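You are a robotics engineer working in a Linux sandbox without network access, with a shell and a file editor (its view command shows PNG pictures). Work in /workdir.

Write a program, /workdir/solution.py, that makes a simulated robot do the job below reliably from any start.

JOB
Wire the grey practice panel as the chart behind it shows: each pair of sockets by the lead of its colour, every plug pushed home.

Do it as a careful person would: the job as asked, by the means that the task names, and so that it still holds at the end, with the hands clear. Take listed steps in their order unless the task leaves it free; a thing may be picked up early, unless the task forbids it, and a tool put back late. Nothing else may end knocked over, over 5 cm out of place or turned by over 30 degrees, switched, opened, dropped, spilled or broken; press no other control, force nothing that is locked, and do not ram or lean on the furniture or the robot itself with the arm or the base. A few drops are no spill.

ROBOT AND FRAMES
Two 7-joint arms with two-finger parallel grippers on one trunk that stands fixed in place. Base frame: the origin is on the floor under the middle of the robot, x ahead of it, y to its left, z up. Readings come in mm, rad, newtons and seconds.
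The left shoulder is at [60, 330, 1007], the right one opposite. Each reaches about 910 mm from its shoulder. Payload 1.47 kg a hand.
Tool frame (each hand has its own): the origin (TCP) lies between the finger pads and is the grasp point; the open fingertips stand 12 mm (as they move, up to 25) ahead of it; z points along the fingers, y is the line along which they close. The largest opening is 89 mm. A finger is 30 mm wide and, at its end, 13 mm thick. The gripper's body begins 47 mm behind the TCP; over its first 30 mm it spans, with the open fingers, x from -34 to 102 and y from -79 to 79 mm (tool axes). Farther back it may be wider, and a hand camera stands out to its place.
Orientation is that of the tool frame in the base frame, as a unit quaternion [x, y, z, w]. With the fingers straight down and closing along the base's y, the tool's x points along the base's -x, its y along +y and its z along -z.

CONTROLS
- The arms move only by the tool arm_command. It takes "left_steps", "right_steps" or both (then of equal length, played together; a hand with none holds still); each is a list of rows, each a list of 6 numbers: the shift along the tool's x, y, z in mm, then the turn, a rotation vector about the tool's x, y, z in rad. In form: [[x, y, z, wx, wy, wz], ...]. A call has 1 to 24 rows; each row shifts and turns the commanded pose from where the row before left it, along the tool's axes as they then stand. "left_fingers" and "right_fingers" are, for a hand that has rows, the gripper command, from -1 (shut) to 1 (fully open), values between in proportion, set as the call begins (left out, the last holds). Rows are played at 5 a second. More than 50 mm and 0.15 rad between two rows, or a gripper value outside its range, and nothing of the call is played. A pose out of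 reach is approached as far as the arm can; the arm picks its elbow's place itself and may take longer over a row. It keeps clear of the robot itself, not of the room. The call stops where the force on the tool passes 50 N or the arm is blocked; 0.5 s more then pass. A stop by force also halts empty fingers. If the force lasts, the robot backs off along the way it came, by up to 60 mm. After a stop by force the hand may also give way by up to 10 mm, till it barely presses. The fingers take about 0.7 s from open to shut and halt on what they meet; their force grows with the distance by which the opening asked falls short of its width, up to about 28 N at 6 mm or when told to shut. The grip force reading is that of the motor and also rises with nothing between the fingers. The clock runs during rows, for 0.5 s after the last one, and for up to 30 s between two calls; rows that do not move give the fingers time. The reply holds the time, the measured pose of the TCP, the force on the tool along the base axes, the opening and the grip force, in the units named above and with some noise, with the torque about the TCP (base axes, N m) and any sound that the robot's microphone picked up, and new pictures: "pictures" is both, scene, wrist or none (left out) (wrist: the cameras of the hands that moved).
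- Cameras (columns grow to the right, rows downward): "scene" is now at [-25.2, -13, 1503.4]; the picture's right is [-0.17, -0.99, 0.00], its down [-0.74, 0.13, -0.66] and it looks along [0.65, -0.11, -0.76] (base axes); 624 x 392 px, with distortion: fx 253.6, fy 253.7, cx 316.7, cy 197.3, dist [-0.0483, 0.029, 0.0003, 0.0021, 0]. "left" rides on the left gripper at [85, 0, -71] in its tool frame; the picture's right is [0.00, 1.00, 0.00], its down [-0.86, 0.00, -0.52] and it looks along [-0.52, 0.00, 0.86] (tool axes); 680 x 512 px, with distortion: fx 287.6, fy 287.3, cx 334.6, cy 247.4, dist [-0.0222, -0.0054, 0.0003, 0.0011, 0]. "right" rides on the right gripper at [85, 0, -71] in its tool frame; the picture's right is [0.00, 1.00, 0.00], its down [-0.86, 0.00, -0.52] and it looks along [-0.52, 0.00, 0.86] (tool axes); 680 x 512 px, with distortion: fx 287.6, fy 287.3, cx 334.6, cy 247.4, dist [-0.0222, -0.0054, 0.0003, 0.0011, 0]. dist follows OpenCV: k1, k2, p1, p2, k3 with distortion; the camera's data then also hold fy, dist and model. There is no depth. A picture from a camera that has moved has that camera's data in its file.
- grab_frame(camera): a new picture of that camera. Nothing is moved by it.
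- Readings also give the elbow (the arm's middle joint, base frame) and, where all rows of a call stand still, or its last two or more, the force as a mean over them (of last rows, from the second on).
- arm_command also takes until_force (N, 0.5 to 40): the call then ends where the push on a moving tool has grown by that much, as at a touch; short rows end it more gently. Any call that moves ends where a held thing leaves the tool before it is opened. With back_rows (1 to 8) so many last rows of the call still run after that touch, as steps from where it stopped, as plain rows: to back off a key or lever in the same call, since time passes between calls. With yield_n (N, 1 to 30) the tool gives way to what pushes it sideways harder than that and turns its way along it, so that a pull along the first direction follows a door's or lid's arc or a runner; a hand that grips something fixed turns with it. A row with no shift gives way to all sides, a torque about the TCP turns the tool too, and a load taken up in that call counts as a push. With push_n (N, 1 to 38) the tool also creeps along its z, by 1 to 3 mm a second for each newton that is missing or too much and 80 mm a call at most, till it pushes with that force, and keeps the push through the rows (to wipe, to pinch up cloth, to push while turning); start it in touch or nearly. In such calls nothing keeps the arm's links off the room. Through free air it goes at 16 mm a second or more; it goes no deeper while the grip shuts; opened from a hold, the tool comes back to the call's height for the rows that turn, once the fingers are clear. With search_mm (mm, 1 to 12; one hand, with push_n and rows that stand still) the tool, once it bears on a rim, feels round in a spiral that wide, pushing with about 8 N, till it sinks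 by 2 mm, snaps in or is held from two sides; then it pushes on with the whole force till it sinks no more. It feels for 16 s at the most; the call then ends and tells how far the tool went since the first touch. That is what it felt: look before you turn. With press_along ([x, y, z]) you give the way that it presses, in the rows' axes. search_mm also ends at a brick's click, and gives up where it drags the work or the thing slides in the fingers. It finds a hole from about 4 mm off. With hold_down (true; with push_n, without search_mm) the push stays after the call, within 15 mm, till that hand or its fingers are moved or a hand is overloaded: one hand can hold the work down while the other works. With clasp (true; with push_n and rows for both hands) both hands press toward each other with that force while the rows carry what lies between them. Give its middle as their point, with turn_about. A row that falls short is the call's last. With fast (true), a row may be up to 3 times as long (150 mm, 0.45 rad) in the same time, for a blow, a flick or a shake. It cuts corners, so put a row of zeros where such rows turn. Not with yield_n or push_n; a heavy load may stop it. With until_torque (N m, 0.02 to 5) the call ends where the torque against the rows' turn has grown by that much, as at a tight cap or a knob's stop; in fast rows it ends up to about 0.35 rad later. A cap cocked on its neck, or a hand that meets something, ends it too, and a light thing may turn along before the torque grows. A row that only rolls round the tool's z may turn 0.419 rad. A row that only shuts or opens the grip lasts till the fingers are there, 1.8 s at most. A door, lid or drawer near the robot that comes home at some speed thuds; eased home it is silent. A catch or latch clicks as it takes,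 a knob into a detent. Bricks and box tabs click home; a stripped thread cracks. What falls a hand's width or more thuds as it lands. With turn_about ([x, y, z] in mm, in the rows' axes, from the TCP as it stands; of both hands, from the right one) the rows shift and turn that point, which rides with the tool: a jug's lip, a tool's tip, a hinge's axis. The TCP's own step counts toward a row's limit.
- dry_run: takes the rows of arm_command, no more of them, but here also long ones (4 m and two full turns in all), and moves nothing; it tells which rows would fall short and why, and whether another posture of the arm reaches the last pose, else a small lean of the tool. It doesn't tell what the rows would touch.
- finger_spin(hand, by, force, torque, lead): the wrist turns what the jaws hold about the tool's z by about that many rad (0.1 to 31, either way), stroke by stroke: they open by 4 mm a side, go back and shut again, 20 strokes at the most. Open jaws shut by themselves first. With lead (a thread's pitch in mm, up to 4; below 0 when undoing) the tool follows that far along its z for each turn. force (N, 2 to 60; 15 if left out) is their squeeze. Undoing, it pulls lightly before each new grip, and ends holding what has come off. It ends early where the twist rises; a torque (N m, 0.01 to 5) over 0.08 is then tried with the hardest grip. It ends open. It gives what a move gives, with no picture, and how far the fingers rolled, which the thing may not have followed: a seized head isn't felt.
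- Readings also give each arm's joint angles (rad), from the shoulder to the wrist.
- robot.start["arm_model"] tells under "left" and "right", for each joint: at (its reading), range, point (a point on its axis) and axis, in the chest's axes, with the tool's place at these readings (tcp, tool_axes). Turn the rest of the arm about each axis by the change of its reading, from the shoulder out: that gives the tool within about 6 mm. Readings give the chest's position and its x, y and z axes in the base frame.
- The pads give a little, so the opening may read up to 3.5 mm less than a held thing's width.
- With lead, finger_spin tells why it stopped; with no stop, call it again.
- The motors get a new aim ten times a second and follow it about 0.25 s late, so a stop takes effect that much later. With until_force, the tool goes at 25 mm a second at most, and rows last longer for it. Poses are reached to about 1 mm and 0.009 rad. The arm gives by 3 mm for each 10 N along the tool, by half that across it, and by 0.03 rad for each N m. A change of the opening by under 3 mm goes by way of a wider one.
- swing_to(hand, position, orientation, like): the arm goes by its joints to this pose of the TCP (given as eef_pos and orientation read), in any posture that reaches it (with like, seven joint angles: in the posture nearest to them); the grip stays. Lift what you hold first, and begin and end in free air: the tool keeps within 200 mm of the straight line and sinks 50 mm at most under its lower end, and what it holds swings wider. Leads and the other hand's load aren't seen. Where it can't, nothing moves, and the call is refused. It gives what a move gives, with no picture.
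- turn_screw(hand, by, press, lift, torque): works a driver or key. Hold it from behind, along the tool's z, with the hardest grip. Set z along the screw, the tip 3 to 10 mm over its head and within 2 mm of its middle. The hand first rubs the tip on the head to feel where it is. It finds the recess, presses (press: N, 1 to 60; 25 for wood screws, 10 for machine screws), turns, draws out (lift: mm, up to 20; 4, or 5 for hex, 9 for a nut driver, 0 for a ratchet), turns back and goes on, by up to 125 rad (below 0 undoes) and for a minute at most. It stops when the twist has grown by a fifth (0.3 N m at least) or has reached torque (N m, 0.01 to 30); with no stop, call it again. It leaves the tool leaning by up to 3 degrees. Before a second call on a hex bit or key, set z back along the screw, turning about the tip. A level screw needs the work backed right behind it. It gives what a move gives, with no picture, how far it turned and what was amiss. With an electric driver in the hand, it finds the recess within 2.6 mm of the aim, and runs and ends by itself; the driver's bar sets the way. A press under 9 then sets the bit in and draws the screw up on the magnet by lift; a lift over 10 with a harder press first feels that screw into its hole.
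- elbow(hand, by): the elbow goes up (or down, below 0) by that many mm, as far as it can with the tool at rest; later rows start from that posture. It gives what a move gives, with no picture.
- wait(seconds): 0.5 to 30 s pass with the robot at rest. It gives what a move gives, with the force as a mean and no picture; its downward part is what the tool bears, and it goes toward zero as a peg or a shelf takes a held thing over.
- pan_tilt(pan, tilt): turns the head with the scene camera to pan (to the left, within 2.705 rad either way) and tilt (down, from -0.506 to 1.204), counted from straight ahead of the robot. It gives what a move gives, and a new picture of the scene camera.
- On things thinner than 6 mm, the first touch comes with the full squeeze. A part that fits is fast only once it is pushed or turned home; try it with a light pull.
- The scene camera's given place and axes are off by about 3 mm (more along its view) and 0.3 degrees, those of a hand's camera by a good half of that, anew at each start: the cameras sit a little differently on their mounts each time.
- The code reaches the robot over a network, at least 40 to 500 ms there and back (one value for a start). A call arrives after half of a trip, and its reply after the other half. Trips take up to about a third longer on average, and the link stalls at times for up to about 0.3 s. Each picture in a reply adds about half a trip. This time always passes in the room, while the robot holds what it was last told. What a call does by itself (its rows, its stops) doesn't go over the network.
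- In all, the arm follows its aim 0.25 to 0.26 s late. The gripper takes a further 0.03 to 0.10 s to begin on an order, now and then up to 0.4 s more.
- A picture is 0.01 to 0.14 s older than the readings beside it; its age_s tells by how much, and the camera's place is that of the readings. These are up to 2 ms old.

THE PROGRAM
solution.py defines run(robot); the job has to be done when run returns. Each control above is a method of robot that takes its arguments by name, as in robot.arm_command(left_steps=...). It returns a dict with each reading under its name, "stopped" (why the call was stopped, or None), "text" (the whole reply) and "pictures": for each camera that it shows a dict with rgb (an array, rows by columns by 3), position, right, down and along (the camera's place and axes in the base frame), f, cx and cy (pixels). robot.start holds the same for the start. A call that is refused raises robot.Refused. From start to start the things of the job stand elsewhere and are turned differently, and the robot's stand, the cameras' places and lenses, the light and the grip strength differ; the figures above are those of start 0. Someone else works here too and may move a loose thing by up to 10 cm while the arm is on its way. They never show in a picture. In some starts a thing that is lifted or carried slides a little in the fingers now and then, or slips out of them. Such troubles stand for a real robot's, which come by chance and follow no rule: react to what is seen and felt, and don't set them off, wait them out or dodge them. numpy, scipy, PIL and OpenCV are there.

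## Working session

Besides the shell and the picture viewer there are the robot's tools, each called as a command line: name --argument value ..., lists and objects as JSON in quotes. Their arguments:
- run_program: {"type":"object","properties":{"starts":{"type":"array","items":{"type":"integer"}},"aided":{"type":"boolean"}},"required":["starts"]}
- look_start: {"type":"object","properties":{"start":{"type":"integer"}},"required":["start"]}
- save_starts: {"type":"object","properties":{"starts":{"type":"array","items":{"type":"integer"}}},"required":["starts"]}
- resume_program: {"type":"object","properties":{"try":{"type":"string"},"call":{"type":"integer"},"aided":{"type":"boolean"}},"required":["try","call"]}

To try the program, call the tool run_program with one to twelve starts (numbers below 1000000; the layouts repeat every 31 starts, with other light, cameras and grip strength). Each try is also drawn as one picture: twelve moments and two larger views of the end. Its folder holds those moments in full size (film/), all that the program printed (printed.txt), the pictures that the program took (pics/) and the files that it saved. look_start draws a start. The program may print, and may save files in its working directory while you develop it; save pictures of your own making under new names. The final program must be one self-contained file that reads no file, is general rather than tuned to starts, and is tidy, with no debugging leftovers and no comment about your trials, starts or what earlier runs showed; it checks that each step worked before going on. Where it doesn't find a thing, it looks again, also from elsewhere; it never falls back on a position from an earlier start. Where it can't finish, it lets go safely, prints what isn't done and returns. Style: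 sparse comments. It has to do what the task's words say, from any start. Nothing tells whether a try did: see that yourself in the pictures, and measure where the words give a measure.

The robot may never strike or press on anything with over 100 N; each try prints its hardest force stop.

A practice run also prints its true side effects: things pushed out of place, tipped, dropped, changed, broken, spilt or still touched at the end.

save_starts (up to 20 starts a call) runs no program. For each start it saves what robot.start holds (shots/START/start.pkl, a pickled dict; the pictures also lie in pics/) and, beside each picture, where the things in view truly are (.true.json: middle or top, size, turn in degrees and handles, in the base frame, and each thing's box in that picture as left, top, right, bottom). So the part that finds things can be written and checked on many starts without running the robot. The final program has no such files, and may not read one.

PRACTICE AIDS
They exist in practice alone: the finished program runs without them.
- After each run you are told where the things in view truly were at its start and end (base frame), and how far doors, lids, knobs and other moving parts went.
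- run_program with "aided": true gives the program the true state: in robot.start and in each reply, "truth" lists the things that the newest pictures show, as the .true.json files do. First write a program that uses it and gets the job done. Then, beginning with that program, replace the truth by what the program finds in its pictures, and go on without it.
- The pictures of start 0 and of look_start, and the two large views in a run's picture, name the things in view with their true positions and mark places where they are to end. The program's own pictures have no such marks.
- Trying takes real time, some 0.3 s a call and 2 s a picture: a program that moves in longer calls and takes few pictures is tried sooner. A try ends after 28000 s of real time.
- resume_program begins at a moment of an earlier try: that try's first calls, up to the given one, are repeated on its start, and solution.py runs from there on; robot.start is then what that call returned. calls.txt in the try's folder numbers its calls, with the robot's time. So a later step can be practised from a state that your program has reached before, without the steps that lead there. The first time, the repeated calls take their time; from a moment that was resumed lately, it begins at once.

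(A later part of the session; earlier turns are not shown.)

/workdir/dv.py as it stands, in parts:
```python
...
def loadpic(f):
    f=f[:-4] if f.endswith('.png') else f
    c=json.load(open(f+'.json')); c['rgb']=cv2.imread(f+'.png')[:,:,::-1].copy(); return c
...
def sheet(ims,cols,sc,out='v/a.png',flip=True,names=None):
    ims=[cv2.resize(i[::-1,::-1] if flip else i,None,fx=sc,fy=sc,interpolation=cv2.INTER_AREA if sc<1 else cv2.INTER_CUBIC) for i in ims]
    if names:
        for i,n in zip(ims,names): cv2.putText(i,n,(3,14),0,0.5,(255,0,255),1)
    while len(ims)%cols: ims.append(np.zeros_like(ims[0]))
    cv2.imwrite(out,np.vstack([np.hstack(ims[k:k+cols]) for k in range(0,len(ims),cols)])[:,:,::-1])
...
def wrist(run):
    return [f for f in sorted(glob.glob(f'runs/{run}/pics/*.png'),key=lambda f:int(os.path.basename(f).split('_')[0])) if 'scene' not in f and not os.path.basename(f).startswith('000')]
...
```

run_program --starts '[141,234,203,204,249,227,230,202,246]'

```text
start 141: the program ran to its end; ended at 1324 s after 471 calls; force stops 0; side effects: none; picture: runs/037_start141/film.png
truly, at the start (base frame, mm): blue lead middle [348.0, 199.0, 743.0]; blue plug middle [434.0, 248.0, 746.0], turned -70.0 degrees; blue plug middle [446.0, 215.0, 746.0], turned -70.0 degrees; red lead middle [409.0, 158.0, 743.0]; red plug middle [508.0, 176.0, 746.0], turned -90.0 degrees; red plug middle [508.0, 141.0, 746.0], turned -90.0 degrees; yellow lead middle [406.0, 89.0, 743.0]; yellow plug middle [506.0, 85.0, 746.0], turned -102.0 degrees; yellow plug middle [499.0, 51.0, 746.0], turned -102.0 degrees; orange lead middle [409.0, -20.0, 743.0]; orange plug middle [507.0, 0.0, 746.0], turned -89.0 degrees; orange plug middle [508.0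, -35.0, 746.0], turned -89.0 degrees; green lead middle [467.0, -190.0, 743.0]; green plug middle [550.0, -135.0, 746.0], turned -66.0 degrees; green plug middle [565.0, -166.0, 746.0], turned -66.0 degrees; brass spacer middle [378.0, 415.0, 749.0], turned -90.0 degrees
truly, at the end (base frame, mm): blue lead middle [515.0, 40.0, 784.0]; blue plug middle [552.0, -30.0, 770.0], turned 85.0 degrees; blue plug middle [623.0, 30.0, 836.0], turned 85.0 degrees; red lead middle [536.0, 140.0, 779.0]; red plug middle [576.0, 233.0, 770.0], turned -95.0 degrees; red plug middle [629.0, 95.0, 836.0], turned -95.0 degrees; yellow lead middle [531.0, 58.0, 782.0]; yellow plug middle [616.0, -36.0, 836.0], turned 85.0 degrees; yellow plug middle [570.0, 167.0, 770.0], turned -95.0 degrees; orange lead middle [535.0, 146.0, 791.0]; orange plug middle [641.0, 227.0, 836.0], turned -95.0 degrees; orange plug middle [558.0, 36.0, 770.0], turned -96.0 degrees; green lead middle [520.0, 166.0, 806.0]; green plug middle [564.0, 101.0, 770.0], turned -95.0 degrees; green plug middle [635.0, 161.0, 836.0], turned 85.0 degrees; brass spacer middle [378.0, 415.0, 749.0], turned -90.0 degrees
All ten plugs are home.

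start 234: the program ran to its end; ended at 1146 s after 517 calls; force stops 0; side effects: none; picture: runs/037_start234/film.png
truly, at the start (base frame, mm): blue lead middle [348.0, 199.0, 743.0]; blue plug middle [434.0, 248.0, 746.0], turned -70.0 degrees; blue plug middle [446.0, 215.0, 746.0], turned -70.0 degrees; red lead middle [409.0, 158.0, 743.0]; red plug middle [508.0, 175.0, 746.0], turned -90.0 degrees; red plug middle [508.0, 140.0, 746.0], turned -90.0 degrees; yellow lead middle [406.0, 89.0, 743.0]; yellow plug middle [506.0, 85.0, 746.0], turned -102.0 degrees; yellow plug middle [499.0, 51.0, 746.0], turned -102.0 degrees; orange lead middle [409.0, -20.0, 743.0]; orange plug middle [507.0, 0.0, 746.0], turned -89.0 degrees; orange plug middle [508.0, -35.0, 746.0], turned -89.0 degrees; green lead middle [467.0, -190.0, 743.0]; green plug middle [550.0, -135.0, 746.0], turned -66.0 degrees; green plug middle [565.0, -167.0, 746.0], turned -66.0 degrees; notched side plate middle [567.0, -340.0, 771.0], turned -90.0 degrees
truly, at the end (base frame, mm): blue lead middle [514.0, 41.0, 798.0]; blue plug middle [552.0, -30.0, 770.0], turned -95.0 degrees; blue plug middle [623.0, 29.0, 836.0], turned 85.0 degrees; red lead middle [535.0, 151.0, 780.0]; red plug middle [576.0, 233.0, 770.0], turned -95.0 degrees; red plug middle [629.0, 95.0, 836.0], turned -95.0 degrees; yellow lead middle [526.0, 61.0, 787.0]; yellow plug middle [616.0, -36.0, 836.0], turned 85.0 degrees; yellow plug middle [570.0, 167.0, 770.0], turned -95.0 degrees; orange lead middle [540.0, 147.0, 787.0]; orange plug middle [641.0, 227.0, 836.0], turned -95.0 degrees; orange plug middle [558.0, 36.0, 770.0], turned -96.0 degrees; green lead middle [522.0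, 154.0, 781.0]; green plug middle [564.0, 101.0, 770.0], turned -95.0 degrees; green plug middle [635.0, 161.0, 836.0], turned -95.0 degrees; brass spacer middle [378.0, 415.0, 749.0], turned -90.0 degrees
All ten plugs are home.

start 203: the program ran to its end; ended at 1278 s after 471 calls; force stops 0; side effects: none; picture: runs/037_start203/film.png
truly, at the start (base frame, mm): blue lead middle [348.0, 199.0, 743.0]; blue plug middle [434.0, 248.0, 746.0], turned -70.0 degrees; blue plug middle [446.0, 215.0, 746.0], turned -70.0 degrees; red lead middle [409.0, 158.0, 743.0]; red plug middle [508.0, 175.0, 746.0], turned -90.0 degrees; red plug middle [508.0, 140.0, 746.0], turned -90.0 degrees; yellow lead middle [406.0, 89.0, 743.0]; yellow plug middle [506.0, 85.0, 746.0], turned -102.0 degrees; yellow plug middle [499.0, 51.0, 746.0], turned -102.0 degrees; orange lead middle [409.0, -20.0, 743.0]; orange plug middle [507.0, 0.0, 746.0], turned -89.0 degrees; orange plug middle [508.0, -35.0, 746.0], turned -89.0 degrees; green lead middle [467.0, -190.0, 743.0]; green plug middle [550.0, -135.0, 746.0], turned -66.0 degrees; green plug middle [565.0, -167.0, 746.0], turned -66.0 degrees; brass spacer middle [378.0, 415.0, 749.0], turned -90.0 degrees
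truly, at the end (base frame, mm): blue lead middle [514.0, 39.0, 784.0]; blue plug middle [552.0, -30.0, 770.0], turned 85.0 degrees; blue plug middle [623.0, 29.0, 836.0], turned 85.0 degrees; red lead middle [536.0, 138.0, 780.0]; red plug middle [576.0, 232.0, 770.0], turned -95.0 degrees; red plug middle [629.0, 95.0, 836.0], turned -95.0 degrees; yellow lead middle [530.0, 58.0, 781.0]; yellow plug middle [616.0, -36.0, 836.0], turned 85.0 degrees; yellow plug middle [570.0, 167.0, 770.0], turned -95.0 degrees; orange lead middle [535.0, 147.0, 789.0]; orange plug middle [641.0, 227.0, 836.0], turned -95.0 degrees; orange plug middle [558.0, 36.0, 770.0], turned -96.0 degrees; green lead middle [521.0, 166.0, 807.0]; green plug middle [564.0, 101.0, 770.0], turned -95.0 degrees; green plug middle [635.0, 161.0, 836.0], turned 85.0 degrees; brass spacer middle [378.0, 415.0, 749.0], turned -90.0 degrees
All ten plugs are home.

start 204: the program ran to its end; ended at 1016 s after 417 calls; force stops 0; side effects: none; picture: runs/037_start204/film.png
truly, at the start (base frame, mm): blue lead middle [447.0, 214.0, 743.0]; blue plug middle [547.0, 214.0, 746.0], turned -100.0 degrees; blue plug middle [541.0, 179.0, 746.0], turned -100.0 degrees; red lead middle [445.0, 66.0, 743.0]; red plug middle [525.0, 127.0, 746.0], turned -62.0 degrees; red plug middle [541.0, 96.0, 746.0], turned -62.0 degrees; yellow lead middle [440.0, -10.0, 744.0]; yellow plug middle [533.0, 35.0, 746.0], turned -69.0 degrees; yellow plug middle [535.0, 4.0, 746.0], turned -72.0 degrees; orange lead middle [467.0, -51.0, 743.0]; orange plug middle [566.0, -43.0, 746.0], turned -92.0 degrees; orange plug middle [563.0, -74.0, 746.0], turned -97.0 degrees; green lead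 middle [610.0, -251.0, 743.0]; green plug middle [687.0, -196.0, 746.0], turned -53.0 degrees; green plug middle [708.0, -223.0, 746.0], turned -53.0 degrees; brass spacer middle [428.0, 365.0, 749.0], turned -90.0 degrees
truly, at the end (base frame, mm): blue lead middle [569.0, 1.0, 795.0]; blue plug middle [607.0, -71.0, 770.0], turned -93.0 degrees; blue plug middle [675.0, -8.0, 836.0], turned 88.0 degrees; red lead middle [578.0, 109.0, 779.0]; red plug middle [678.0, 58.0, 836.0], turned 88.0 degrees; red plug middle [619.0, 193.0, 770.0], turned -93.0 degrees; yellow lead middle [580.0, 19.0, 781.0]; yellow plug middle [616.0, 127.0, 770.0], turned -92.0 degrees; yellow plug middle [672.0, -73.0, 836.0], turned -92.0 degrees; orange lead middle [585.0, 108.0, 784.0]; orange plug middle [610.0, -4.0, 770.0], turned -93.0 degrees; orange plug middle [684.0, 190.0, 836.0], turned 88.0 degrees; green lead middle [572.0, 120.0, 778.0]; green plug middle [613.0, 61.0, 770.0], turned -93.0 degrees; green plug middle [681.0, 124.0, 836.0], turned -93.0 degrees; brass spacer middle [428.0, 365.0, 749.0], turned -90.0 degrees
All ten plugs are home.

start 249: the program ran to its end; ended at 847 s after 358 calls; force stops 0; side effects: none; picture: runs/037_start249/film.png
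truly, at the start (base frame, mm): blue lead middle [388.0, 194.0, 743.0]; blue plug middle [482.0, 159.0, 746.0], turned -121.0 degrees; blue plug middle [464.0, 129.0, 746.0], turned -121.0 degrees; red lead middle [389.0, 66.0, 743.0]; red plug middle [489.0, 74.0, 746.0], turned -96.0 degrees; red plug middle [486.0, 39.0, 746.0], turned -96.0 degrees; yellow lead middle [365.0, -4.0, 743.0]; yellow plug middle [465.0, -8.0, 746.0], turned -102.0 degrees; yellow plug middle [458.0, -42.0, 746.0], turned -102.0 degrees; orange lead middle [412.0, -122.0, 743.0]; orange plug middle [508.0, -95.0, 746.0], turned -85.0 degrees; orange plug middle [511.0, -130.0, 746.0], turned -85.0 degrees; green lead middle [490.0, -284.0, 743.0]; green plug middle [582.0, -247.0, 746.0], turned -78.0 degrees; green plug middle [590.0, -281.0, 746.0], turned -78.0 degrees; brass spacer middle [378.0, 315.0, 749.0], turned -90.0 degrees
truly, at the end (base frame, mm): blue lead middle [509.0, -67.0, 797.0]; blue plug middle [546.0, -139.0, 770.0], turned -94.0 degrees; blue plug middle [616.0, -78.0, 836.0], turned 86.0 degrees; red lead middle [518.0, 46.0, 775.0]; red plug middle [565.0, 124.0, 770.0], turned -94.0 degrees; red plug middle [620.0, -12.0, 836.0], turned -94.0 degrees; yellow lead middle [518.0, -48.0, 786.0]; yellow plug middle [560.0, 59.0, 770.0], turned -94.0 degrees; yellow plug middle [611.0, -143.0, 836.0], turned -94.0 degrees; orange lead middle [521.0, 41.0, 788.0]; orange plug middle [630.0, 120.0, 836.0], turned -94.0 degrees; orange plug middle [551.0, -73.0, 770.0], turned -94.0 degrees; green lead middle [518.0, 51.0, 805.0]; green plug middle [625.0, 54.0, 836.0], turned 86.0 degrees; green plug middle [556.0, -7.0, 770.0], turned -94.0 degrees; brass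 spacer middle [378.0, 370.0, 749.0], turned -90.0 degrees
All ten plugs are home.

start 227: the program ran to its end; ended at 852 s after 358 calls; force stops 0; side effects: none; picture: runs/037_start227/film.png
truly, at the start (base frame, mm): blue lead middle [599.0, 239.0, 743.0]; blue plug middle [698.0, 247.0, 746.0], turned -96.0 degrees; blue plug middle [695.0, 212.0, 746.0], turned -96.0 degrees; red lead middle [424.0, 48.0, 743.0]; red plug middle [518.0, 82.0, 746.0], turned -80.0 degrees; red plug middle [524.0, 48.0, 746.0], turned -80.0 degrees; yellow lead middle [464.0, -22.0, 743.0]; yellow plug middle [562.0, -2.0, 746.0], turned -89.0 degrees; yellow plug middle [563.0, -37.0, 746.0], turned -89.0 degrees; orange lead middle [416.0, -68.0, 743.0]; orange plug middle [515.0, -75.0, 746.0], turned -105.0 degrees; orange plug middle [507.0, -109.0, 746.0], turned -105.0 degrees; green lead middle [395.0, -197.0, 743.0]; green plug middle [487.0, -158.0, 746.0], turned -77.0 degrees; green plug middle [494.0, -192.0, 746.0], turned -77.0 degrees; brass spacer middle [428.0, 315.0, 749.0], turned -90.0 degrees
truly, at the end (base frame, mm): blue lead middle [560.0, -79.0, 789.0]; blue plug middle [601.0, -142.0, 770.0], turned -90.0 degrees; blue plug middle [666.0, -76.0, 836.0], turned 90.0 degrees; red lead middle [567.0, 34.0, 784.0]; red plug middle [665.0, -10.0, 836.0], turned 90.0 degrees; red plug middle [600.0, 122.0, 770.0], turned -90.0 degrees; yellow lead middle [567.0, -55.0, 785.0]; yellow plug middle [666.0, -142.0, 836.0], turned 90.0 degrees; yellow plug middle [600.0, 56.0, 770.0], turned -90.0 degrees; orange lead middle [563.0, 35.0, 788.0]; orange plug middle [665.0, 122.0, 836.0], turned -90.0 degrees; orange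 plug middle [601.0, -76.0, 770.0], turned -90.0 degrees; green lead middle [550.0, 49.0, 809.0]; green plug middle [600.0, -10.0, 770.0], turned -90.0 degrees; green plug middle [665.0, 56.0, 836.0], turned 90.0 degrees; brass spacer middle [428.0, 370.0, 749.0], turned -90.0 degrees
All ten plugs are home.

start 230: the program ran to its end; ended at 952 s after 339 calls; force stops 0; side effects: none; picture: runs/037_start230/film.png
truly, at the start (base frame, mm): blue lead middle [497.0, 121.0, 743.0]; blue plug middle [596.0, 135.0, 746.0], turned -92.0 degrees; blue plug middle [594.0, 100.0, 746.0], turned -92.0 degrees; red lead middle [461.0, -31.0, 743.0]; red plug middle [561.0, -26.0, 746.0], turned -97.0 degrees; red plug middle [557.0, -61.0, 746.0], turned -97.0 degrees; yellow lead middle [431.0, -106.0, 743.0]; yellow plug middle [531.0, -102.0, 746.0], turned -98.0 degrees; yellow plug middle [527.0, -137.0, 746.0], turned -98.0 degrees; orange lead middle [440.0, -179.0, 743.0]; orange plug middle [540.0, -177.0, 746.0], turned -99.0 degrees; orange plug middle [535.0, -211.0, 746.0], turned -99.0 degrees; green lead middle [463.0, -345.0, 743.0]; green plug middle [551.0, -297.0, 746.0], turned -72.0 degrees; green plug middle [562.0, -330.0, 746.0], turned -72.0 degrees; practice panel middle [685.0, -137.0, 807.0], turned -88.0 degrees
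truly, at the end (base frame, mm): blue lead middle [571.0, -240.0, 792.0]; blue plug middle [675.0, -204.0, 836.0], turned -88.0 degrees; blue plug middle [612.0, -272.0, 770.0], turned -88.0 degrees; red lead middle [564.0, -91.0, 776.0]; red plug middle [602.0, -8.0, 770.0], turned -88.0 degrees; red plug middle [672.0, -138.0, 836.0], turned -88.0 degrees; yellow lead middle [580.0, -187.0, 782.0]; yellow plug middle [677.0, -269.0, 836.0], turned 92.0 degrees; yellow plug middle [604.0, -74.0, 770.0], turned -88.0 degrees; orange lead middle [567.0, -97.0, 790.0]; orange plug middle [667.0, -6.0, 836.0], turned -87.0 degrees; orange plug middle [610.0, -206.0, 770.0], turned -88.0 degrees; green lead middle [588.0, -77.0, 795.0]; green plug middle [607.0, -140.0, 770.0], turned -88.0 degrees; green plug middle [669.0, -72.0, 836.0], turned 92.0 degrees; camera foot middle [468.0, 385.0, 773.0], turned -90.0 degrees
All ten plugs are home.

start 202: the program ran to its end; ended at 894 s after 360 calls; force stops 0; side effects: none; picture: runs/037_start202/film.png
truly, at the start (base frame, mm): blue lead middle [384.0, 240.0, 743.0]; blue plug middle [477.0, 277.0, 746.0], turned -78.0 degrees; blue plug middle [484.0, 242.0, 746.0], turned -78.0 degrees; red lead middle [389.0, 162.0, 743.0]; red plug middle [488.0, 178.0, 746.0], turned -91.0 degrees; red plug middle [487.0, 143.0, 746.0], turned -91.0 degrees; yellow lead middle [392.0, 59.0, 743.0]; yellow plug middle [487.0, 91.0, 746.0], turned -82.0 degrees; yellow plug middle [492.0, 56.0, 746.0], turned -82.0 degrees; orange lead middle [367.0, -2.0, 743.0]; orange plug middle [466.0, 11.0, 746.0], turned -92.0 degrees; orange plug middle [465.0, -24.0, 746.0], turned -92.0 degrees; green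 lead middle [433.0, -178.0, 743.0]; green plug middle [505.0, -109.0, 746.0], turned -56.0 degrees; green plug middle [525.0, -138.0, 746.0], turned -56.0 degrees; brass spacer middle [378.0, 415.0, 749.0], turned -90.0 degrees
truly, at the end (base frame, mm): blue lead middle [509.0, 38.0, 796.0]; blue plug middle [547.0, -34.0, 770.0], turned -94.0 degrees; blue plug middle [617.0, 27.0, 836.0], turned 86.0 degrees; red lead middle [521.0, 150.0, 773.0]; red plug middle [566.0, 229.0, 770.0], turned -94.0 degrees; red plug middle [621.0, 93.0, 836.0], turned -94.0 degrees; yellow lead middle [539.0, 49.0, 782.0]; yellow plug middle [561.0, 163.0, 770.0], turned -93.0 degrees; yellow plug middle [612.0, -38.0, 836.0], turned -95.0 degrees; orange lead middle [525.0, 145.0, 784.0]; orange plug middle [631.0, 225.0, 836.0], turned -94.0 degrees; orange plug middle [552.0, 32.0, 770.0], turned -94.0 degrees; green lead middle [511.0, 163.0, 803.0]; green plug middle [557.0, 98.0, 770.0], turned -94.0 degrees; green plug middle [626.0, 159.0, 836.0], turned 86.0 degrees; brass spacer middle [378.0, 415.0, 749.0], turned -90.0 degrees
All ten plugs are home.

start 246: the program ran to its end; ended at 907 s after 341 calls; force stops 0; side effects: none; picture: runs/037_start246/film.png
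truly, at the start (base frame, mm): blue lead middle [444.0, 114.0, 743.0]; blue plug middle [541.0, 138.0, 746.0], turned -87.0 degrees; blue plug middle [543.0, 103.0, 746.0], turned -87.0 degrees; red lead middle [410.0, 12.0, 743.0]; red plug middle [512.0, 39.0, 746.0], turned -77.0 degrees; red plug middle [503.0, 15.0, 746.0], turned -74.0 degrees; yellow lead middle [426.0, -77.0, 747.0]; yellow plug middle [521.0, -47.0, 746.0], turned 111.0 degrees; yellow plug middle [521.0, -84.0, 747.0], turned 83.0 degrees; orange lead middle [456.0, -145.0, 743.0]; orange plug middle [554.0, -125.0, 746.0], turned -89.0 degrees; orange plug middle [555.0, -160.0, 746.0], turned -89.0 degrees; green lead middle [496.0, -281.0, 743.0]; green plug middle [594.0, -266.0, 746.0], turned -92.0 degrees; green plug middle [593.0, -301.0, 746.0], turned -92.0 degrees; brass spacer middle [428.0, 265.0, 749.0], turned -90.0 degrees
truly, at the end (base frame, mm): blue lead middle [568.0, -83.0, 789.0]; blue plug middle [608.0, -148.0, 770.0], turned -89.0 degrees; blue plug middle [672.0, -81.0, 836.0], turned 91.0 degrees; red lead middle [579.0, 19.0, 781.0]; red plug middle [671.0, -15.0, 836.0], turned 91.0 degrees; red plug middle [604.0, 116.0, 770.0], turned -89.0 degrees; yellow lead middle [591.0, -61.0, 778.0]; yellow plug middle [673.0, -147.0, 835.0], turned 100.0 degrees; yellow plug middle [605.0, 49.0, 770.0], turned 92.0 degrees; orange lead middle [570.0, 29.0, 784.0]; orange plug middle [669.0, 117.0, 836.0], turned -89.0 degrees; orange plug middle [607.0, -82.0, 770.0], turned -90.0 degrees; green lead middle [565.0, 40.0, 803.0]; green plug middle [670.0, 51.0, 836.0], turned 91.0 degrees; green plug middle [606.0, -16.0, 770.0], turned -89.0 degrees; brass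 spacer middle [428.0, 320.0, 749.0], turned -90.0 degrees
All ten plugs are home.
```

```bash
cd /workdir && python3 - <<'EOF'
from dv import *
fs=wrist('037_start246'); ims=[loadpic(f)['rgb'][::-1,::-1][60:360,90:590].copy() for f in fs[-3:]]
ims+=[loadpic(f)['rgb'][::-1,::-1][60:360,90:590].copy() for f in wrist('037_start141')[-1:]]
sheet(ims,2,2,flip=False,names=['246','246','246','141'])
EOF
```

```text
(no output)
```

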